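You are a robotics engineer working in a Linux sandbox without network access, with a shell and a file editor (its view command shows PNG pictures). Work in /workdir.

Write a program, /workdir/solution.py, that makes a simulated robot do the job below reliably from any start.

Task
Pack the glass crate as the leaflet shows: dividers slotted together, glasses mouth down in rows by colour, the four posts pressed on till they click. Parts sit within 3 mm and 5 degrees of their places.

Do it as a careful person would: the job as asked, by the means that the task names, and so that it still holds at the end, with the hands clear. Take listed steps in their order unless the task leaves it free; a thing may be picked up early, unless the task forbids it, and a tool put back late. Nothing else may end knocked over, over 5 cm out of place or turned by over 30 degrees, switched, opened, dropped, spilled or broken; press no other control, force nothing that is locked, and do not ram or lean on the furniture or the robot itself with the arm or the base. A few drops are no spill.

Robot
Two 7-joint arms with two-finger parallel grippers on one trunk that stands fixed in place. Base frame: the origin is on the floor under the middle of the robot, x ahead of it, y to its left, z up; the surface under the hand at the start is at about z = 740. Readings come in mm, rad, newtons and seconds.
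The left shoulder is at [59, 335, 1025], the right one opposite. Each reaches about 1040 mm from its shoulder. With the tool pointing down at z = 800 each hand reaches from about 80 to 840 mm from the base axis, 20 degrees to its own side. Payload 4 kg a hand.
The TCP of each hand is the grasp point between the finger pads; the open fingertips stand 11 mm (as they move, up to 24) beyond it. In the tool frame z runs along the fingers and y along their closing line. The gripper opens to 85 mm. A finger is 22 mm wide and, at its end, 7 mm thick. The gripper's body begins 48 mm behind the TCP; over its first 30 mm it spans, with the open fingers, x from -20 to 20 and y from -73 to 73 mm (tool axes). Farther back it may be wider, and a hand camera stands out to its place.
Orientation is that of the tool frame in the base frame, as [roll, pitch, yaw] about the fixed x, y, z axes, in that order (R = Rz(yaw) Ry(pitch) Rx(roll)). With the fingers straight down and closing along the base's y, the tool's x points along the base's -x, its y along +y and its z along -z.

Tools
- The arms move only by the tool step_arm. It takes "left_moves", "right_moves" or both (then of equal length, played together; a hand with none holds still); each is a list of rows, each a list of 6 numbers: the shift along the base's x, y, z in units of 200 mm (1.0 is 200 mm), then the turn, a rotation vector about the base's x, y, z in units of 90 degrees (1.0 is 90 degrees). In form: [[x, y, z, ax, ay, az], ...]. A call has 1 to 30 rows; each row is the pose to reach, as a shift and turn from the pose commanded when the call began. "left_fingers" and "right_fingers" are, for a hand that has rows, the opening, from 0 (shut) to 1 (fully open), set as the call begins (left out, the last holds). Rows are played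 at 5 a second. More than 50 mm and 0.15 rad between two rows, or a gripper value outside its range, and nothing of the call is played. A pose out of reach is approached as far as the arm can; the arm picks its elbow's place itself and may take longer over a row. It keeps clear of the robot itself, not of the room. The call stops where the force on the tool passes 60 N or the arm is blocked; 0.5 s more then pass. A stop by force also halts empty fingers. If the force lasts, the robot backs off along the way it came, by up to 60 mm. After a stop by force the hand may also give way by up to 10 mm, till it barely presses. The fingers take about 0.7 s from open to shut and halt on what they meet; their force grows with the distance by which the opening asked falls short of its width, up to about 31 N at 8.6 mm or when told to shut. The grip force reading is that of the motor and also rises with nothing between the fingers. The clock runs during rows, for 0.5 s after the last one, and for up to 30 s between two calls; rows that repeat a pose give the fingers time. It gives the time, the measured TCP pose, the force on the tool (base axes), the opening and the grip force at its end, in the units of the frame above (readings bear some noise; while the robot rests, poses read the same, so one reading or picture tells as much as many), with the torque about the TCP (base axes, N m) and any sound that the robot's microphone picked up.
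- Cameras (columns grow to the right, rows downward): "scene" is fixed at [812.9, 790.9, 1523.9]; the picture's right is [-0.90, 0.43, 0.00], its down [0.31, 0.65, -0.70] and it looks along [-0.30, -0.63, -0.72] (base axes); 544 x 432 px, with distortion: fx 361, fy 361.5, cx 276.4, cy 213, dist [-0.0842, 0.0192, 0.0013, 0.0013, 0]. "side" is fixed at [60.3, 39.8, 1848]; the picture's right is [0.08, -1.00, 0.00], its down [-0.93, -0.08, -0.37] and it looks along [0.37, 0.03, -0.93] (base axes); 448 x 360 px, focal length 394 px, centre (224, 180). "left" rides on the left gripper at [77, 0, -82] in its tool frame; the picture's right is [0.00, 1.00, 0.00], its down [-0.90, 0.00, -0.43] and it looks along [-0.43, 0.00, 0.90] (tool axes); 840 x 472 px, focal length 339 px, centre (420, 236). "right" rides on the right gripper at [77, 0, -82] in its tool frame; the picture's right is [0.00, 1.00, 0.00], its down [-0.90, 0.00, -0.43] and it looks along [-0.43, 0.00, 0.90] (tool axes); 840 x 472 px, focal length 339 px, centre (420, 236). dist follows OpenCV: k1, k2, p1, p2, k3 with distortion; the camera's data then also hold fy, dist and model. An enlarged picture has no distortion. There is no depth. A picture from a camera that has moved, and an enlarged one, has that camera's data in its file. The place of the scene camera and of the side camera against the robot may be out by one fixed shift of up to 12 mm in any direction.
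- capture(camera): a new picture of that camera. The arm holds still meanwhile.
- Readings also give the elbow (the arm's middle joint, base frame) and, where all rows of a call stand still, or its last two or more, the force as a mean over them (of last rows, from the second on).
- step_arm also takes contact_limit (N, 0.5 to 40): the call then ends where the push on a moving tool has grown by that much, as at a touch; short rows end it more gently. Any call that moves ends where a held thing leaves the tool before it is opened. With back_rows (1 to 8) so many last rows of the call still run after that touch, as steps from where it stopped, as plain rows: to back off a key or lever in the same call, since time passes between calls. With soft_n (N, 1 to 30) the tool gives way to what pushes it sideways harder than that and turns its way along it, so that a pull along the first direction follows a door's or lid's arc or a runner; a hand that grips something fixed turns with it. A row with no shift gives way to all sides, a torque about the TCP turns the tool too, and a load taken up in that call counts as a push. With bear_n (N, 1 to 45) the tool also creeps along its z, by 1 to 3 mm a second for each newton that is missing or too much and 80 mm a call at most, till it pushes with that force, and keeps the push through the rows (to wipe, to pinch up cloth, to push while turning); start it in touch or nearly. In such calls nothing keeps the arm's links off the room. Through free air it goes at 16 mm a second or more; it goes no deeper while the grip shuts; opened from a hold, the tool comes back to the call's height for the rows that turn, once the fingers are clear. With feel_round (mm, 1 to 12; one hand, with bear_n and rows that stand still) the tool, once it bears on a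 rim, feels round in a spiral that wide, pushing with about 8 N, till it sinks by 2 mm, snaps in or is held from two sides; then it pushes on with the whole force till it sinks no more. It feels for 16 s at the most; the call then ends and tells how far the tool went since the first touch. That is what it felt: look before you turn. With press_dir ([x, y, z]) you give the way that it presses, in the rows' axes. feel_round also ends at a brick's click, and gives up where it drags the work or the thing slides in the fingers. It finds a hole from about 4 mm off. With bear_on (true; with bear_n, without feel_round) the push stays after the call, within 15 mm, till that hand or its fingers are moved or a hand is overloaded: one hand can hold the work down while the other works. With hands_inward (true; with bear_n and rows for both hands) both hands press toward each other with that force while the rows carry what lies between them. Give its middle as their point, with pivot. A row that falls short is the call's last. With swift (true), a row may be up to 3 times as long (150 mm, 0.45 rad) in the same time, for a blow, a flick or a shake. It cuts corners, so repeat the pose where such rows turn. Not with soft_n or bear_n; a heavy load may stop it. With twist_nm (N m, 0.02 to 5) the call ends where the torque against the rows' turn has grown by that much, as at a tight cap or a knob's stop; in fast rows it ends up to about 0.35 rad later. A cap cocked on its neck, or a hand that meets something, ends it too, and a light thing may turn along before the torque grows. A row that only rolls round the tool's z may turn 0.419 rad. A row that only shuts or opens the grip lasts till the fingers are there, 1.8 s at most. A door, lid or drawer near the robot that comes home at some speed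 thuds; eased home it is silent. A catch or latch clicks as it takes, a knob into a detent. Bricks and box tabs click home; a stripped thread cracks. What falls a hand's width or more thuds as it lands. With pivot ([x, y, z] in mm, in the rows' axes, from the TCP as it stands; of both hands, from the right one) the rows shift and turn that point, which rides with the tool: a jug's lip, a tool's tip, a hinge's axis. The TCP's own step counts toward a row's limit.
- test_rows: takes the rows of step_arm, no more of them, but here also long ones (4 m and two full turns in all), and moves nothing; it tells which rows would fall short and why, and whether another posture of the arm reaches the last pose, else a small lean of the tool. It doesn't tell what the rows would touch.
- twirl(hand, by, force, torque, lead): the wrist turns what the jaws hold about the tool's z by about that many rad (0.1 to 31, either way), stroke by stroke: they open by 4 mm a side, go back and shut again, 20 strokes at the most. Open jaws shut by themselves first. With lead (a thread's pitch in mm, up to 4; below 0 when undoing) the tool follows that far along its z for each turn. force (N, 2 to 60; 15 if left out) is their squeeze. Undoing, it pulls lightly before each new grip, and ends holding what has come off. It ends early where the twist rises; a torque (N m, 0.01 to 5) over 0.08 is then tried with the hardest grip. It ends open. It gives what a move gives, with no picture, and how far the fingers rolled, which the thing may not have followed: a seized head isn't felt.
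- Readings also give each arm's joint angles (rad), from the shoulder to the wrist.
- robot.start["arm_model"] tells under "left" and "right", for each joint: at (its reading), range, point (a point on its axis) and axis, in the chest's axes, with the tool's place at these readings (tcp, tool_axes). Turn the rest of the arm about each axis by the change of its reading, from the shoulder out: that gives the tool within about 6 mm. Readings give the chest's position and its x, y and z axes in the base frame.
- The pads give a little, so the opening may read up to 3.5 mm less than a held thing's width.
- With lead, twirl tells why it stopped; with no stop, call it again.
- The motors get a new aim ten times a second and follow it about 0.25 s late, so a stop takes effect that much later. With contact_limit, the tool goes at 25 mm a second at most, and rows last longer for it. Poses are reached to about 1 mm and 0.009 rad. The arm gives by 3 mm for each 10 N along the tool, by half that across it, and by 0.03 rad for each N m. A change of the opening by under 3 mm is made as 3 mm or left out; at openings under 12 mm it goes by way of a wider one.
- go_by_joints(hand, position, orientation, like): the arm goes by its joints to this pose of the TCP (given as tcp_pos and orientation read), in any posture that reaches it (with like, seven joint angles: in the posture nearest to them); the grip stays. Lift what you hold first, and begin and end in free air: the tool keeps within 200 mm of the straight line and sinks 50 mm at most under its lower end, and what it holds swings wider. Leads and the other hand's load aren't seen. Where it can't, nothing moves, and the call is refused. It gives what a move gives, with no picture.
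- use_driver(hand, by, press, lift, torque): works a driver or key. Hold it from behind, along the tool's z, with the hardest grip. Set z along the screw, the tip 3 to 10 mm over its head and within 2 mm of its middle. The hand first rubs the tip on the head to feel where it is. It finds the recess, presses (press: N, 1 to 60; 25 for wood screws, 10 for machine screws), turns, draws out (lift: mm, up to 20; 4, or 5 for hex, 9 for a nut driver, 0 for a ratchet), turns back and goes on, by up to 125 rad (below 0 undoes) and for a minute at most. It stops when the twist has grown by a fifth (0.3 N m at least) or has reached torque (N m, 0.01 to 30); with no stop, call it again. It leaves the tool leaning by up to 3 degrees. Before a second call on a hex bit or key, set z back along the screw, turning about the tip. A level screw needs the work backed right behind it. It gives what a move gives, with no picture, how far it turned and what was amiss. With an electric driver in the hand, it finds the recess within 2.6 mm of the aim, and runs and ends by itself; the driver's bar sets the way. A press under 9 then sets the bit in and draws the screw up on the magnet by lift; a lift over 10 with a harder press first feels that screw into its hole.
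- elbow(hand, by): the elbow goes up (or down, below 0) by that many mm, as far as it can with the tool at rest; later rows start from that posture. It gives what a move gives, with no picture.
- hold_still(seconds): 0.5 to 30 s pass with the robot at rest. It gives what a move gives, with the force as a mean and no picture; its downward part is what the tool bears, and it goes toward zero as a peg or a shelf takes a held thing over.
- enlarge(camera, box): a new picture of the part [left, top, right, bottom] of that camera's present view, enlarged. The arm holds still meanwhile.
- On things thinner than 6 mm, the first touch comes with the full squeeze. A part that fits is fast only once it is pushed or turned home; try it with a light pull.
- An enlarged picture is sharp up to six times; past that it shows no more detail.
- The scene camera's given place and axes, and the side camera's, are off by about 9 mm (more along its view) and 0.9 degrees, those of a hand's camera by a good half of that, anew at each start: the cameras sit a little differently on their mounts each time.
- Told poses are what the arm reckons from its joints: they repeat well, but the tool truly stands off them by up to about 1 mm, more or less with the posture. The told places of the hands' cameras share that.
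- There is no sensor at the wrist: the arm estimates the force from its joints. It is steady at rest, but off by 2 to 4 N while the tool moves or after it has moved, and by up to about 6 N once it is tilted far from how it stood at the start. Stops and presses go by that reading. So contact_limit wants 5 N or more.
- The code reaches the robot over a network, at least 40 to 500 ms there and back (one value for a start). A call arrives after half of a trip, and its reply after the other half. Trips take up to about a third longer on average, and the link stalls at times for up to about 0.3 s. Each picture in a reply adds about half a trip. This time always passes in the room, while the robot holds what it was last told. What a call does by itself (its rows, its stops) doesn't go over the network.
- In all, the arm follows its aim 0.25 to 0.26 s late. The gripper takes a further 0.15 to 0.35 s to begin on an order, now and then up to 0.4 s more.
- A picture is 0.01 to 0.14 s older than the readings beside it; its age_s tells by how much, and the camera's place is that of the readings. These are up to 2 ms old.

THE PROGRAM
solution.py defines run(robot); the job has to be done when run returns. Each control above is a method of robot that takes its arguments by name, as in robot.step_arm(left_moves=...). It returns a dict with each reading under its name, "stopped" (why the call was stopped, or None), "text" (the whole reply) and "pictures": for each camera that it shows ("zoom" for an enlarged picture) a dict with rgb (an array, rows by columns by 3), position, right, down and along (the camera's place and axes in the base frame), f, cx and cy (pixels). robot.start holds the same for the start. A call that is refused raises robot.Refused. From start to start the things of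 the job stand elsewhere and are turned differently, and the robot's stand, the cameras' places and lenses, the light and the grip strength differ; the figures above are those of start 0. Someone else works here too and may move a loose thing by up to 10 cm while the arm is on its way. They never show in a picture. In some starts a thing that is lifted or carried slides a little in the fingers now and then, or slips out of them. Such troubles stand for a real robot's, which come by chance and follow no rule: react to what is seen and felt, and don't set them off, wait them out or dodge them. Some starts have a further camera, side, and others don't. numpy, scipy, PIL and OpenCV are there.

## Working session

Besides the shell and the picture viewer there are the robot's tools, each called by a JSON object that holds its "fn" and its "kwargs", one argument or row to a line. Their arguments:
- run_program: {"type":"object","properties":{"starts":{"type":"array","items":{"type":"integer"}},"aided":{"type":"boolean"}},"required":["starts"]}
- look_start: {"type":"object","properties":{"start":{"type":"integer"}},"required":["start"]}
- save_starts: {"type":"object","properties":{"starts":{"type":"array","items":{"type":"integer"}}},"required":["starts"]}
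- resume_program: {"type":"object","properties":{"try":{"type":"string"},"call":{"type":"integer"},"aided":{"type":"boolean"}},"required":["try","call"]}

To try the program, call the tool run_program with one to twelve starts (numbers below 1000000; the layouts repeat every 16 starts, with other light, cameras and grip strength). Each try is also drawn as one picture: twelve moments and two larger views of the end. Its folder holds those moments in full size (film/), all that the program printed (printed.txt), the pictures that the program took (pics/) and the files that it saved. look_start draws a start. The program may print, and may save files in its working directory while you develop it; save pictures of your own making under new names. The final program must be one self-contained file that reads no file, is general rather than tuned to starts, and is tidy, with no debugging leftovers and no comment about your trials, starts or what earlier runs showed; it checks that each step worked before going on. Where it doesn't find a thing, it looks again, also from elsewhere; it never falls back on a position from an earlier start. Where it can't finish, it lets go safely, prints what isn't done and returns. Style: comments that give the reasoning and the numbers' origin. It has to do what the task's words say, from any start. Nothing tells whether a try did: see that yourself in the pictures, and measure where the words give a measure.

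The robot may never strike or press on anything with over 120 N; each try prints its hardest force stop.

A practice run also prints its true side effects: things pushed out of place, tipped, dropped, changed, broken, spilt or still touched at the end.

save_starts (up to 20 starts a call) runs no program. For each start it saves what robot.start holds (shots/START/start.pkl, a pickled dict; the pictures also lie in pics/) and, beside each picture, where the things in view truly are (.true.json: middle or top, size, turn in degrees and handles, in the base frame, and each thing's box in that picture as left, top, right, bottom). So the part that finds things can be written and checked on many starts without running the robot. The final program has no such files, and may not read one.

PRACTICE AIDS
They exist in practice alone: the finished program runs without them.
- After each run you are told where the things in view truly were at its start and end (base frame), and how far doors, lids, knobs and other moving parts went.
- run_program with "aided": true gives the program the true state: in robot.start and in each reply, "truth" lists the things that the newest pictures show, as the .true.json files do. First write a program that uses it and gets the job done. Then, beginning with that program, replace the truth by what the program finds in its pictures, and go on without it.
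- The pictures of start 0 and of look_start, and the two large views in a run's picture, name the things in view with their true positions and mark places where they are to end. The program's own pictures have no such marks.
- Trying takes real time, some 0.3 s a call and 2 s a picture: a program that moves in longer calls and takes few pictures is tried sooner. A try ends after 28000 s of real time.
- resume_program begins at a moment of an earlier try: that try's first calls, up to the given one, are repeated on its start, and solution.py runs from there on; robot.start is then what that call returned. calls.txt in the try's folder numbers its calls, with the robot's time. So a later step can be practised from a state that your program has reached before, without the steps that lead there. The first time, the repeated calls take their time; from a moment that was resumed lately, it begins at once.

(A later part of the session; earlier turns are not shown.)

```bash
cd /workdir && ls dev runs | head -80 && wc -l dev/p*.py && cat dev/build.sh && cat dev/p1_base.py dev/p2_edges.py
```

```text
dev:
base0.py
base1.py
build.sh
dbg.py
exp1.py
exp2.py
exp3.py
exp4.py
exp5.py
fing.py
geo1.py
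geo2.py
handshape.py
lib.py
mont.py
p1_base.py
p2_edges.py
p3_crate.py
p4_parts.py
p5_hand.py
p6_job.py
room.py
t_bundle.py
t_col.py
t_cr.py
t_find.py
t_fing.py
t_g.py
t_g2.py
t_lab.py
t_meas.py
t_meas2.py
t_mount.py
t_p2.py
t_p3.py
t_tray.py
vis0.py

runs:
002_start0
003_start0
004_start0
005_start0
006_start1
006_start8
007_start0
007_start10
007_start11
007_start13
007_start14
007_start2
007_start3
007_start4
007_start5
007_start6
007_start7
007_start9
008_start0
009_start5
009_start9
   68 dev/p1_base.py
  197 dev/p2_edges.py
  155 dev/p3_crate.py
  275 dev/p4_parts.py
  165 dev/p5_hand.py
  338 dev/p6_job.py
 1198 total
#!/bin/sh
cd /workdir
cat dev/p1_base.py dev/p2_edges.py dev/p3_crate.py dev/p4_parts.py dev/p5_hand.py dev/p6_job.py "$@" > solution.py
python3 -m py_compile solution.py
"""Packs the glass crate: dividers, glasses by colour, stacking posts.

Lengths are in mm, angles in degrees, forces in N, and places in the base frame
unless a comment says otherwise.
"""
import itertools

import cv2
import numpy as np
from scipy.spatial.transform import Rotation

# ---------------------------------------------------------------------------
# The robot (from its data sheet, and from pictures of one hand by the other)
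# ---------------------------------------------------------------------------
TABLE = 740.0
FULLY_OPEN = 85.0
SHOULDER = {"left": np.array([59.0, 335.0, 1025.0]), "right": np.array([59.0, -335.0, 1025.0])}
WRIST_BACK = 310.0          # wrist joint to TCP, by the arm's model
CAMERA_PLACE = np.array([77.0, 0.0, -81.0])                       # tool frame
CAMERA_AXES = np.array([[0.0, 1.0, 0.0], [-0.9024, 0.0, -0.431], [-0.431, 0.0, 0.9024]])
PAD_HALF_WIDTH = 11.0
PAD_LENGTH = 37.5
UP = np.array([0.0, 0.0, 1.0])


def turn_z(angle):
    c, s = np.cos(np.radians(angle)), np.sin(np.radians(angle))
    return np.array([[c, -s, 0.0], [s, c, 0.0], [0.0, 0.0, 1.0]])


def turn_y(angle):
    c, s = np.cos(np.radians(angle)), np.sin(np.radians(angle))
    return np.array([[c, 0.0, s], [0.0, 1.0, 0.0], [-s, 0.0, c]])


def heading(angle):
    """The level unit vector at this angle from the base's x."""
    return turn_z(angle)[:, 0]


def bearing(vector):
    return np.degrees(np.arctan2(vector[1], vector[0]))


def wrapped(angle, period=360.0):
    return (angle + period / 2) % period - period / 2


def unit(vectors):
    return vectors / np.maximum(np.linalg.norm(vectors, axis=-1, keepdims=True), 1e-9)


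def apart(a, b):
    """The level distance between two places."""
    return float(np.hypot(a[0] - b[0], a[1] - b[1]))


def tool_axes(yaw, tilt=0.0):
    """The tool pointing down, its camera looking toward `yaw`. A tilt above 0 swings the
    fingers toward that side about their closing line, which puts the camera low."""
    return turn_z(yaw) @ turn_y(-tilt) @ np.diag([-1.0, 1.0, -1.0])


def fingertip(opening):
    """How far the tips stand beyond the TCP: 11 mm open and 24 mm shut, on a 57 mm link."""
    return 24.2 - 57.0 + np.sqrt(57.0 ** 2 - (opening / 2 - 5.5) ** 2)


# ---------------------------------------------------------------------------
# Pictures, and fitting the edges of a known shape to them
#
# A shape's edges are an array of N x 3 x 3: for each sample its place, its
# direction (zero if it is hidden), and the way to its brighter side (zero if
# either may be brighter).
# ---------------------------------------------------------------------------
def line(start, end, count, brighter=(0.0, 0.0, 0.0)):
    start, end = np.array(start, float), np.array(end, float)
    edges = np.empty((count, 3, 3))
    edges[:, 0] = np.linspace(start, end, count)
    edges[:, 1] = unit(end - start)
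    edges[:, 2] = brighter
    return edges


def arc(centre, radius, angles, inside=0.0):
    """Samples of a level circle; `inside` is 1 where the inside is the brighter side."""
    a = np.radians(angles)
    out = np.stack([np.cos(a), np.sin(a), 0 * a], axis=1)
    along = np.stack([-np.sin(a), np.cos(a), 0 * a], axis=1)
    return np.stack([np.asarray(centre, float) + radius * out, along, -inside * out], axis=1)


def placed(edges, axes, origin):
    edges = edges @ axes.T
    edges[:, 0] += origin
    return edges


def box_corners(xs, ys, zs):
    return np.array(list(itertools.product(xs, ys, zs)), float)


def pick(image, uv):
    """Values at picture places; a pixel's middle lies at its index plus a half."""
    uv = np.asarray(uv, np.float32).reshape(uv.shape[0], -1, 2) - np.float32(0.5)
    return cv2.remap(image, uv, None, cv2.INTER_LINEAR, borderMode=cv2.BORDER_REPLICATE)


def edge_strength(step, signed):
    """The rise of the first channel where the brighter side is known, else any change."""
    return np.where(signed, np.maximum(step[..., 0], 0.0), np.linalg.norm(step, axis=-1))


class View:
    """A picture of a hand's camera, tied to the pose that the tool had."""

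    def __init__(self, picture, tcp, axes, opening, mount):
        self.rgb = np.ascontiguousarray(picture["rgb"])
        self.focus = picture["f"]
        self.middle = np.array([picture["cx"], picture["cy"]], float)
        self.tcp, self.axes, self.opening = tcp, axes, opening
        self.channels = {}
        self.remount(mount)
        self.unveil()

    def remount(self, mount):
        """`mount` is the camera's shift (tool axes) and turn (its own axes) from nominal."""
        self.eye = self.tcp + self.axes @ (CAMERA_PLACE + mount[:3])
        turn = Rotation.from_rotvec(mount[3:6], degrees=True).as_matrix()
        self.to_camera = turn @ CAMERA_AXES @ self.axes.T

    def project(self, points):
        q = (points - self.eye) @ self.to_camera.T
        return self.middle + self.focus * q[..., :2] / np.maximum(q[..., 2:], 1.0)

    def from_tool(self, points):
        return points @ self.axes.T + self.tcp

    def unveil(self):
        """Counts the whole picture as seen, but for its border."""
        self.clear = np.zeros(self.rgb.shape[:2], np.uint8)
        self.clear[4:-4, 4:-4] = 1

    def veil(self, points, margin=3):
        """Counts what lies behind the hull of these points as unseen."""
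        hull = cv2.convexHull(np.clip(self.project(points), -3000, 3000).astype(np.int32))
        cv2.fillConvexPoly(self.clear, hull, 0)
        cv2.polylines(self.clear, [hull], True, 0, 2 * margin)

    def veil_fingers(self):
        """Each finger as four boxes: pad, its back, the knuckle and the links to the palm."""
        self.unveil()
        half, tip = self.opening / 2, fingertip(self.opening)
        for side in (-1, 1):
            for x, y, z in (((-11, 11), (0, 8), (-38, 0)), ((-9, 9), (7, 14), (-45, -4)),
                            ((-16, 16), (0, 22), (-60, -34)), ((-20, 20), (12, 48), (-75, -42))):
                corners = box_corners(x, side * (half + np.array(y)), tip + np.array(z))
                self.veil(self.from_tool(corners))
        self.veil(self.from_tool(box_corners((-20, 20), (-60, 60), (-62, -48))))
        return self

    def sees(self, uv):
        rows, columns = self.clear.shape
        u = np.clip(uv[..., 0], 0, columns - 1).astype(int)
        v = np.clip(uv[..., 1], 0, rows - 1).astype(int)
        return self.clear[v, u] > 0

    def channel(self, name):
        """The picture as CIE Lab ("lab"), or as the logarithms of red over green and of green
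        over blue ("hue"), which shade doesn't change; 50 of those make a factor of e."""
        if name not in self.channels:
            rgb = cv2.GaussianBlur(self.rgb.astype(np.float32), (0, 0), 0.7)
            if name == "lab":
                image = cv2.cvtColor(rgb / 255, cv2.COLOR_RGB2Lab) * np.float32([1, 1.5, 1.5])
            else:
                image = np.ascontiguousarray(-50 * np.diff(np.log(rgb + 8), axis=-1))
            self.channels[name] = image
        return self.channels[name]

    def normals(self, edges):
        """The samples' picture places, their normals toward the brighter side, and whether
        that side is known."""
        uv = self.project(edges[:, 0])
        along = unit(self.project(edges[:, 0] + 0.2 * edges[:, 1]) - uv)
        normal = along[:, ::-1] * [1.0, -1.0]
        toward = self.project(edges[:, 0] + 0.2 * edges[:, 2]) - uv
        normal[(normal * toward).sum(axis=1) < 0] *= -1
        return uv, normal, edges[:, 2].any(axis=1)

    def find_edges(self, edges, channel, reach):
        """For each sample the best edge within `reach` px across it, nearer ones preferred."""
        uv, normal, signed = self.normals(edges)
        offsets = np.arange(-reach - 1, reach + 1.01, 0.5)
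        across = uv[:, None] + normal[:, None] * offsets[:, None]
        along = normal[:, None, ::-1] * [1.0, -1.0]
        profile = sum(pick(self.channel(channel), across + k * along) for k in (-1.5, 0, 1.5)) / 3
        strength = edge_strength(profile[:, 2:] - profile[:, :-2], signed[:, None])
        before, here, after = strength[:, :-2], strength[:, 1:-1], strength[:, 2:]
        offsets = offsets[2:-2]
        merit = here * (here > before) * (here >= after) * np.exp(-(offsets / reach) ** 2)
        n, best = np.arange(len(uv)), merit.argmax(axis=1)
        a, b, c = before[n, best], here[n, best], after[n, best]
        offset = offsets[best] + 0.5 * np.clip(0.5 * (a - c) / np.minimum(a - 2 * b + c, -1e-6), -1, 1)
        seen = self.sees(uv) & edges[:, 1].any(axis=1)
        return uv + normal * offset[:, None], normal, seen & (merit[n, best] > 0.9), seen

    def score_shifts(self, edges, channel, shifts, blur=1.0):
        """How well the picture bears out these edges (0 to 1) when moved by each shift."""
        key = (channel, blur)
        if key not in self.channels:
            image = cv2.GaussianBlur(self.channel(channel), (0, 0), blur)
            self.channels[key] = [cv2.Sobel(image, -1, *d, scale=blur / 8) for d in ((1, 0), (0, 1))]
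        dx, dy = self.channels[key]
        edges = edges[edges[:, 1].any(axis=1)]
        _, normal, signed = self.normals(edges)
        normal = normal.astype(np.float32)
        scores = []
        for part in np.array_split(shifts, len(shifts) // 4000 + 1):
            uv = self.project(edges[None, :, 0] + part[:, None])
            rise = edge_strength(pick(dx, uv) * normal[:, :1] + pick(dy, uv) * normal[:, 1:], signed)
            # Strong edges saturate, so that many weak ones beat a few strong; what is
            # out of sight counts like a faint edge.
            scores.append(np.where(self.sees(uv), rise / (rise + 1.5), 0.2).mean(axis=1))
        return np.concatenate(scores)


def grid(*spans):
    """All combinations of (half range, step) for each axis."""
    steps = [np.arange(-(half // step), half // step + 1) * step for half, step in spans]
    return np.stack(np.meshgrid(*steps, indexing="ij"), axis=-1).reshape(-1, len(spans)).astype(float)


def fit_edges(views, model, guess, spread, channel="lab", reaches=(4, 3, 2, 2)):
    """Adjusts the numbers of model(numbers, view) until its edges lie on the pictures' edges.

    `spread` is how far each number may be off the guess. Returns the numbers and the
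    share of the visible samples that lie within a pixel of an edge."""
    x, guess = np.array(guess, float), np.array(guess, float)
    prior = 1.0 / np.square(spread)
    share = 0.0
    for reach in reaches:
        misses, slopes, visible = [], [], 0
        for view in views:
            found, normal, good, seen = view.find_edges(model(x, view), channel, reach)

            def miss(numbers):
                points = model(numbers, view)[:, 0]
                return ((view.project(points) - found) * normal).sum(axis=1)[good]

            nudged = np.array([miss(x + 0.01 * e) for e in np.eye(len(x))]).T
            misses.append(miss(x))
            slopes.append((nudged - misses[-1][:, None]) / 0.01)
            visible += seen.sum()
        misses, slopes = np.concatenate(misses), np.concatenate(slopes)
        step = np.zeros(len(x))
        for scale in np.geomspace(reach, reach / 4, 6):       # Cauchy weights, drawn ever tighter
            weight = 1.0 / (1.0 + ((misses + slopes @ step) / scale) ** 2)
            weighted = slopes.T * weight
            step = np.linalg.solve(weighted @ slopes + np.diag(prior),
                                   prior * (guess - x) - weighted @ misses)
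        x += step
        share = (np.abs(misses + slopes @ step) < 1.0).sum() / max(visible, 0.25 * len(found))
    return x, share
```

```bash
cd /workdir && cat dev/p3_crate.py dev/p4_parts.py
```

```text
# ---------------------------------------------------------------------------
# The crate, and setting the hand cameras right by it and by the fingers
#
# A crate's pose is (x, y, yaw, z of its foot). In its own frame the label is on
# the wall at -y. Its measures were taken from close pictures.
# ---------------------------------------------------------------------------
WALL_INNER, WALL_OUTER, WALL_TOP = 95.1, 103.6, 46.3
BOSS_AT, BOSS_RADIUS, BOSS_TOP, PEG_TOP = 105.8, 12.0, 46.4, 57.0
FLOOR, GUIDE_AT, CELL_PITCH = 6.7, 32.0, 64.0


def crate_shape():
    """The rim, the guide ribs beside each divider, and the corner bosses with their pegs."""
    corner = np.array([BOSS_AT, BOSS_AT, 0.0])
    side = [line((-88, y, WALL_TOP), (88, y, WALL_TOP), 30) for y in (WALL_INNER, WALL_OUTER)]
    side += [arc(corner + BOSS_TOP * UP, BOSS_RADIUS, np.linspace(-60, 150, 18)),
             arc(corner + PEG_TOP * UP, 3.3, np.arange(0, 360, 60))]
    for x in (-GUIDE_AT - 5.4, -GUIDE_AT + 5.4, GUIDE_AT - 5.4, GUIDE_AT + 5.4):
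        side.append(line((x, WALL_INNER - 3.5, WALL_TOP), (x, WALL_INNER - 1.0, WALL_TOP), 3))
    return np.concatenate([placed(np.concatenate(side), turn_z(a), 0.0) for a in (0, 90, 180, 270)])


CRATE_EDGES = crate_shape()


def in_crate(crate, point):
    """A point of the crate's frame, in the base frame."""
    return np.asarray(point, float) @ turn_z(crate[2]).T + [crate[0], crate[1], crate[3]]


def crate_edges(crate, view=None):
    return placed(CRATE_EDGES, turn_z(crate[2]), [crate[0], crate[1], crate[3]])


def plan_points(centre, yaw, half, step, z):
    """A square of level points about `centre`, indexed along the turned x, then y."""
    a, b = np.meshgrid(*(np.arange(-half, half + s / 2, s) for s in np.broadcast_to(step, 2)), indexing="ij")
    return np.stack([a, b, 0 * a], axis=-1) @ turn_z(yaw).T + [centre[0], centre[1], z]


def search_crate(view, centre, span, foot):
    """The likeliest crate within `span` of `centre`, at any yaw, by its square rim: a band
    that is brighter than the inside next to it and has some edge outside."""
    step = 1.5
    inner, outer = int(round(WALL_INNER / step)), int(round(WALL_OUTER / step))
    best = (-1.0, None)
    for yaw in np.arange(-45.0, 45.0, 1.5):
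        points = plan_points(centre, yaw, span + 110, step, foot + WALL_TOP)
        uv = view.project(points)
        plan, seen = pick(view.channel("lab"), uv), view.sees(uv)
        total = 0.0
        for axis in (0, 1):
            rise = np.gradient(plan, axis=axis)
            length = (113, 1) if axis == 0 else (1, 113)      # 170 mm of a wall

            def along_wall(strength):
                return cv2.blur(np.where(seen, strength / (strength + 1.5), 0.15), length)

            any_edge = along_wall(np.linalg.norm(rise, axis=-1))
            for way in (1, -1):
                brighter = along_wall(np.maximum(way * rise[..., 0], 0.0))
                total = total + np.sqrt(np.maximum(np.roll(brighter, -way * inner, axis)
                                                   * np.roll(any_edge, -way * outer, axis), 0))
        total, points = total[outer:-outer, outer:-outer], points[outer:-outer, outer:-outer]
        at = np.unravel_index(total.argmax(), total.shape)
        if total[at] > best[0]:
            best = (total[at], np.array([points[at][0], points[at][1], yaw, foot]))
    return best[1]


def fit_crate(view, guess, span=6.0):
    """The crate's pose from one picture, within `span` of a guess. A groove halves the rim, so
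    a fit 4 mm off can look fair: the guess stands unless the search finds clearly better."""
    shifts = grid((span, 1.0), (span, 1.0), (0, 1))
    best = (-1.0, guess)
    for turn in (0.0, -0.8, 0.8, -1.6, 1.6):
        turned = guess + [0, 0, turn, 0]
        scores = view.score_shifts(crate_edges(turned), "lab", shifts)
        if scores.max() > best[0]:
            best = (scores.max(), turned + np.insert(shifts[scores.argmax()], 2, 0.0))
    near, far = (fit_edges([view], crate_edges, start, (2, 2, 1, 0.7), reaches=(3, 2.5, 2)) for start in (guess, best[1]))
    return far if far[1] > near[1] + 0.04 else near


def label_redness(view, crate):
    """How much redder the middle of the wall at -y is than its sides, or None if that wall
    isn't in view. The label is 90 by 24 mm, and half of it is white letters."""
    if unit(view.eye - in_crate(crate, (0, -100, 22))) @ heading(crate[2] - 90) < np.sin(np.radians(20)):
        return None
    redness = []
    for xs in (np.arange(-43, 44, 2), np.r_[-80:-54:2, 56:81:2]):
        uv = view.project(in_crate(crate, box_corners(xs, [-99.5], np.arange(12, 31, 2))))
        if view.sees(uv).mean() < 0.6:
            return None
        redness.append(pick(view.channel("hue"), uv)[view.sees(uv), 0, 0])
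    return np.percentile(redness[0], 75) - np.median(redness[1])


def finger_shape():
    """The edges of the fully open pads, tool frame. Each has a light strip on the side that
    faces the camera, between black rubber and the black finger: it shows on any background."""
    x, face, inner, outer, back, tip = 10.55, 42.4, 44.3, 49.5, -25.8, 10.8
    finger = np.concatenate([
        line((x, inner, back + 2), (x, inner, tip - 6), 14, (0, 1, 0)),
        line((x, outer, back + 2), (x, outer, tip - 14), 12, (0, -1, 0)),
        line((x, inner + 1, back), (x, outer - 1, back), 6, (0, 0, 1)),
        line((-x, face, back + 6), (-x, face, tip - 6), 10),
        line((-6, face, tip), (6, face, tip), 6),
        line((x - 1.4, inner + 0.5, tip - 0.6), (x - 1.4, outer - 1, tip - 0.6), 6)])
    return np.concatenate([finger, finger * [1, -1, 1]])


FINGER_EDGES = finger_shape()


def finger_edges(view):
    return placed(FINGER_EDGES, view.axes, view.tcp)


MOUNT_SPREAD = (8, 8, 12, 0.6, 0.6, 0.6)


def mount_by_fingers(views):
    """The camera's mount from where the open fingers show in its pictures. The mount is
    good to about 5 mm across the view and 12 mm along it, so the search spans 3 times that."""
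    for view in views:
        view.remount(np.zeros(6))
        view.unveil()
    shift = np.zeros(3)
    for shifts, blur in ((grid((16, 1.0), (16, 1.0), (36, 3.0)), 2.0),
                         (grid((1.5, 0.3), (1.5, 0.3), (4, 1.0)), 1.0)):
        shifts = shift + shifts @ CAMERA_AXES
        scores = sum(view.score_shifts(finger_edges(view), "lab", -shifts @ view.axes.T, blur)
                     for view in views)
        shift = shifts[scores.argmax()]

    def model(mount, view):
        view.remount(mount)
        return finger_edges(view)

    return fit_edges(views, model, np.r_[shift, 0, 0, 0], MOUNT_SPREAD)


def mount_by_crate(views, mount, crate):
    """The mount and the crate together. Pictures from different sides part the camera's errors
    from the crate's place, and the fingers give the camera's height."""
    def model(numbers, view):
        view.remount(numbers[:6])
        return crate_edges(numbers[6:])

    numbers, share = fit_edges(views, model, np.r_[mount, crate], (0.7, 0.7, 0.4, 0.3, 0.3, 0.3, 5, 5, 2, 0.7),
                               reaches=(6, 4, 3, 2, 2))
    return numbers[:6], numbers[6:], share


# ---------------------------------------------------------------------------
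# The parts: their shapes, and finding them
#
# A part's own z is up when it is packed, and its origin the middle of its foot.
# The measures were taken from close pictures.
# ---------------------------------------------------------------------------
TRAY = TABLE + 8.0          # the floor of both trays
DIVIDER_LENGTH, DIVIDER_THICKNESS, DIVIDER_HEIGHT = 188.0, 4.0, 36.0
GLASS_MOUTH, GLASS_BASE, GLASS_RIM_AT, GLASS_HEIGHT = 27.0, 21.2, 64.5, 66.0    # radii, heights
POST_RADIUS, POST_BODY, PIN_RADIUS, POST_HEIGHT = 11.0, 32.0, 5.0, 41.0


def cone_outline(eye, low, high, count):
    """The outline of a cone about z between two (height, radius) rings, as seen from `eye`:
    its two sides, and each ring where a face that is seen meets one that isn't."""
    slope = (high[1] - low[1]) / (high[0] - low[0])
    facing = (low[1] + slope * (eye[2] - low[0])) / max(np.hypot(eye[0], eye[1]), 1e-6)
    half = np.degrees(np.arccos(np.clip(facing, -1, 1)))     # of the mantle that is seen
    parts = []
    for angle in bearing(eye) + np.array([-half, half]):
        out = heading(angle)
        side = line(low[1] * out + low[0] * UP, high[1] * out + high[0] * UP, count + 2, -out)[1:-1]
        side[:, 1] *= abs(facing) < 1
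        parts.append(side)
    angles = np.linspace(0, 360, 2 * count, endpoint=False)
    on_seen_mantle = np.abs(wrapped(angles - bearing(eye))) < half
    for (height, radius), end_seen, inward in ((low, eye[2] < low[0], 1), (high, eye[2] > high[0], -1)):
        ring = arc(height * UP, radius, angles, 1.0)
        ring[:, 2, 2] = inward
        ring[:, 1] *= (on_seen_mantle != end_seen)[:, None]
        parts.append(ring)
    return np.concatenate(parts)


def unsigned(edges):
    return edges * np.array([1.0, 1.0, 0.0])[:, None]


def glass_base_shape(eye):
    """The thick base shows as a strongly coloured disc, whatever lies behind it."""
    return arc(GLASS_RIM_AT * UP, GLASS_BASE, np.arange(0, 360, 7.5))


def glass_shape(eye):
    outline = cone_outline(eye, (0.0, GLASS_MOUTH), (GLASS_RIM_AT, GLASS_BASE), 16)[:-32]
    return np.concatenate([glass_base_shape(eye), unsigned(outline)])


def post_shape(eye):
    """Both tops are bevelled by about 1.5 mm."""
    body = cone_outline(eye, (0.0, POST_RADIUS), (POST_BODY - 1.0, POST_RADIUS), 12)
    pin = cone_outline(eye, (POST_BODY, PIN_RADIUS), (POST_HEIGHT - 1.0, PIN_RADIUS), 6)
    for edges, radius, low, high in ((pin, POST_RADIUS, 0.0, POST_BODY), (body, PIN_RADIUS, POST_BODY, POST_HEIGHT)):
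        # Where one lies before or behind the other there is red on both sides.
        ray = edges[:, None, 0] + unit(eye - edges[:, None, 0]) * np.arange(-44.0, 45.0)[:, None]
        inside = (np.hypot(ray[..., 0], ray[..., 1]) < radius) & (ray[..., 2] > low) & (ray[..., 2] < high)
        edges[inside.any(axis=1), 1] = 0
    return np.concatenate([body, pin])


def divider_shape(eye):
    """The top's outline, and the foot and ends of the face that is seen."""
    x, y, z = DIVIDER_LENGTH / 2, DIVIDER_THICKNESS / 2, DIVIDER_HEIGHT
    near = np.copysign(y, eye[1])
    face = np.concatenate([line((4 - x, near, 0), (x - 4, near, 0), 20)]
                          + [line((end, near, 4), (end, near, z - 2), 6) for end in (-x, x)])
    face[:, 1] *= abs(eye[1]) > 0.08 * np.linalg.norm(eye)
    return np.concatenate([line((2 - x, side, z), (x - 2, side, z), 40) for side in (-y, y)]
                          + [line((end, -1, z), (end, 1, z), 6) for end in (-x, x)] + [face])


class Part:
    """A divider, glass or post: what it is, and its origin and axes in some frame."""

    def __init__(self, kind, colour, origin, axes):
        self.kind, self.colour = kind, colour
        self.origin, self.axes = np.array(origin, float), axes
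        self.share = 0.0

    def at(self, point):
        return self.origin + np.asarray(point, float) @ self.axes.T

    def moved(self, origin, axes=None):
        return Part(self.kind, self.colour, origin, self.axes if axes is None else axes)

    @property
    def middle(self):
        return self.at(UP * {"divider": DIVIDER_HEIGHT, "glass": GLASS_HEIGHT, "post": POST_BODY}[self.kind] / 2)

    @property
    def lean(self):
        return float(np.degrees(np.arccos(np.clip(self.axes[2, 2], -1, 1))))

    def edges(self, view, shape=None):
        shape = shape or {"divider": divider_shape, "glass": glass_shape, "post": post_shape}[self.kind]
        return placed(shape((view.eye - self.origin) @ self.axes), self.axes, self.origin)

    def skin(self):
        """Points of its surface, some 6 mm apart, to keep a hand clear of."""
        if self.kind == "divider":
            return self.at(box_corners(np.linspace(-94, 94, 32), (-2, 2), np.linspace(0, DIVIDER_HEIGHT, 5)))
        if self.kind == "glass":
            rings = [(h, np.interp(h, (0, GLASS_RIM_AT), (GLASS_MOUTH, GLASS_BASE))) for h in (0, 22, 44, 55, 66)] + [(66, 11)]
        else:
            rings = [(h, POST_RADIUS) for h in (0, 8, 16, 24, 32)] + [(0, 5), (41, PIN_RADIUS)]
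        return self.at(np.concatenate([arc(h * UP, r, np.arange(0, 360, 20))[:, 0] for h, r in rings]))

    def within(self, origin, axes):
        """The same part, told in the frame that has this origin and these axes."""
        return self.moved((self.origin - origin) @ axes, axes.T @ self.axes)

    def out_of(self, origin, axes):
        return self.moved(origin + axes @ self.origin, axes @ self.axes)

    def sought(self, view, shifts, turns, frame=np.eye(3), shape=None, channel="lab"):
        """The best of these shifts and turns, for a start too far off for `fitted`."""
        best = (-1.0, self)
        for turn in turns:
            turned = self.nudged(np.r_[0, 0, 0, turn], frame)
            edges = turned.edges(view, shape)
            scores = view.score_shifts(unsigned(edges) if channel == "lab" else edges, channel, shifts @ frame.T)
            if scores.max() > best[0]:
                best = (scores.max(), turned.moved(turned.origin + frame @ shifts[scores.argmax()]))
        return best[1]

    def nudged(self, numbers, frame):
        """Shifted, and turned about its middle, by six numbers in the axes of `frame`."""
        turn = Rotation.from_rotvec(frame @ numbers[3:], degrees=True).as_matrix()
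        return self.moved(self.middle + frame @ numbers[:3] + turn @ (self.origin - self.middle), turn @ self.axes)

    def fitted(self, views, spread, frame=np.eye(3), shape=None, reaches=(4, 3, 2, 2)):
        """The part moved onto the pictures' edges; its `share` tells how well it lies on them."""
        numbers, share = fit_edges(views, lambda x, view: unsigned(self.nudged(x, frame).edges(view, shape)),
                                   np.zeros(6), spread, reaches=reaches)
        part = self.nudged(numbers, frame)
        part.share = share
        return part


def lying_axes(angle):
    """Of a post on its side, with its pin toward this angle."""
    return turn_z(angle) @ turn_y(90.0)


def peaks(score, floor, spacing):
    """The indices of the local highs of a map that are above `floor`, best first."""
    highs = cv2.dilate(score, cv2.getStructuringElement(cv2.MORPH_ELLIPSE, (2 * spacing + 1,) * 2))
    found = np.argwhere((score >= highs) & (score > floor))
    return [tuple(i) for i in found[np.argsort(-score[tuple(found.T)])]]


def hue_at(views, points):
    """The median hue at these points over the pictures that show them."""
    seen = [pick(view.channel("hue"), uv)[:, 0][view.sees(uv)]
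            for view in views for uv in [view.project(points)]]
    seen = np.concatenate(seen)
    return np.median(seen, axis=0) if len(seen) else np.zeros(2)


def glass_colour(views, glass):
    """Measured hues: green (-22, 24), orange (20, 31), blue (-12, -17); grey is near (0, 0)
    and the table near (12, 14). The strongest picture counts, as glare whitens the base."""
    points = glass.at(arc(GLASS_HEIGHT * UP, 13.0, np.arange(0, 360, 30))[:, 0])
    hue = max((hue_at([view], points) for view in views), key=np.linalg.norm)
    names = {"green": (-22.0, 24.0), "orange": (20.0, 31.0), "blue": (-12.0, -17.0)}
    name = min(names, key=lambda n: np.linalg.norm(hue - names[n]))
    return name if np.linalg.norm(hue - names[name]) < 0.7 * np.linalg.norm(names[name]) else None


def find_glasses(views, centre, span, feet=(TABLE, TRAY)):
    """Upturned glasses by the ring of their base, which is a circle in a level plan."""
    step, angles = 1.5, np.radians(np.arange(0, 360, 15))
    ring = np.stack([np.cos(angles), np.sin(angles)], axis=1)
    candidates = []
    for foot in feet:
        points = plan_points(centre, 0.0, span + 25, step, foot + GLASS_RIM_AT)
        total, count = 0.0, 0.0
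        for view in views:
            uv = view.project(points)
            plan, seen = cv2.GaussianBlur(pick(view.channel("lab"), uv), (0, 0), 0.7), view.sees(uv)
            dx, dy = np.gradient(plan, axis=(0, 1))
            for c, s in ring[:len(ring) // 2].astype(np.float32):
                # An edge along the ring counts for it, one across it against.
                rise = np.linalg.norm(c * dx + s * dy, axis=-1) - np.linalg.norm(c * dy - s * dx, axis=-1)
                rise = np.where(seen, rise / (np.abs(rise) + 1.5), 0)
                for way in (1, -1):
                    shift = tuple(np.round(-way * GLASS_BASE / step * np.array([c, s])).astype(int))
                    total = total + np.roll(rise, shift, (0, 1))
                    count = count + np.roll(seen, shift, (0, 1))
        inner = (slice(16, -16),) * 2
        score = (total / np.maximum(count + 0.15 * len(ring), len(ring)))[inner].astype(np.float32)
        candidates += [(score[i], points[inner][i] - GLASS_RIM_AT * UP) for i in peaks(score, 0.45, 8)[:30]]
    glasses = []
    for score, origin in sorted(candidates, key=lambda c: -c[0]):
        if all(apart(origin, other.origin) > 44 for other in glasses):
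            glass = Part("glass", None, origin, np.eye(3))
            glass = glass.fitted(views, (3, 3, 2, 0.01, 0.01, 0.01), shape=glass_base_shape, reaches=(3, 2))
            glass.colour = glass_colour(views, glass)
            glass.score = score
            if glass.colour and glass.share > 0.6:
                glasses.append(glass)
    return glasses


def find_dividers(views, centre, span, colour, yaws, foot=TRAY):
    """Upright dividers, best first. From any side a divider is a colourless band that is
    lighter (or darker) than what shows beyond its top, and than the pink before its foot."""
    step, sign = 1.5, (1.0 if colour == "white" else -1.0)
    candidates = []
    for yaw in yaws:
        across = heading(yaw + 90)
        points = plan_points(centre, yaw, span + 95, (3 * step, step), foot)
        total, count = 0.0, 0.0
        for view in views:
            toward = np.sign((view.eye - points) @ across)[..., None] * across
            uvs = [view.project(points + offset) for offset in
                   (8 * UP, 28 * UP, DIVIDER_HEIGHT * UP - 5 * toward, 5 * toward)]
            low, high, beyond, before = (sign * np.log(pick(view.channel("lab")[..., 0], uv) + 5) for uv in uvs)
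            contrast = np.minimum(low - before, high - beyond)
            face, ground = pick(view.channel("hue"), uvs[1]), pick(view.channel("hue"), uvs[3])
            contrast = contrast * (ground[..., 0] > ground[..., 1] + 6) - np.linalg.norm(face, axis=-1) / 200
            seen = view.sees(uvs[2]) & view.sees(uvs[3])
            total, count = total + seen * np.clip(contrast, -0.2, 0.4), count + seen
        score = cv2.blur((total / np.maximum(count, 1)).astype(np.float32), (3, int(DIVIDER_LENGTH / step / 3)),
                         borderType=cv2.BORDER_CONSTANT)
        candidates += [(score[i], points[i], yaw) for i in peaks(score, 0.03, 6)[:4]]
    dividers = []
    for score, origin, yaw in sorted(candidates, key=lambda c: -c[0]):
        if all(abs((origin - other.origin) @ other.axes[:, 1]) > 25 or apart(origin, other.origin) > 190 for other in dividers):
            divider = Part("divider", colour, origin, turn_z(yaw))
            divider.score = score
            dividers.append(divider)
    return dividers


def post_gap(a, b):
    """The distance between the axes of two posts' bodies; at 22 mm they touch side to side."""
    along = np.linspace(POST_RADIUS - 2, POST_BODY - POST_RADIUS + 2, 5)[:, None] * UP
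    return np.linalg.norm(a.at(along)[:, None] - b.at(along), axis=-1).min()


def find_posts(views, centre, span, feet=(TABLE, TRAY)):
    """Posts, lying or standing, best first. Only places that are red from all sides can hold
    one: posts measure 45 and more, the pink tray and orange glasses up to 27."""
    points = plan_points(centre, 0.0, span, 1.5, np.mean(feet) + POST_RADIUS + 2)
    red, count = 0.0, 0.0
    for view in views:
        uv = view.project(points)
        red, count = red + view.sees(uv) * (pick(view.channel("hue"), uv)[..., 0] > 33), count + view.sees(uv)
    solid = cv2.blur((red / np.maximum(count, 1)).astype(np.float32), (9, 9)) > 0.66
    patches, labels = cv2.connectedComponents(solid.astype(np.uint8))
    candidates = []
    for patch in range(1, patches):
        places = points[labels == patch] * [1, 1, 0]
        if not 4 < len(places) < 2500:
            continue
        middle = places.mean(axis=0)
        for foot in feet:
            poses = [Part("post", "red", middle + foot * UP, np.eye(3))]
            poses += [Part("post", "red", middle + (foot + POST_RADIUS) * UP - POST_BODY / 2 * heading(a), lying_axes(a))
                      for a in np.arange(0, 360, 12)]
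            for pose in poses:
                scores = np.mean([view.score_shifts(pose.edges(view), "hue", places - middle) for view in views], axis=0)
                for i in np.argsort(-scores)[:1 + len(places) // 100]:
                    candidates.append((scores[i], pose.moved(pose.origin + places[i] - middle)))
    posts = []
    for score, post in sorted(candidates, key=lambda c: -c[0]):
        if score > 0.3 and all(post_gap(post, other) > 18 for other in posts):
            turn = (0.01, 0.01, 0.01) if post.lean < 45 else (0.5, 0.5, 8)
            post = post.fitted(views, (2, 2, 1, *turn), reaches=(3, 2))
            post.score = score
            posts.append(post)
    return posts
```

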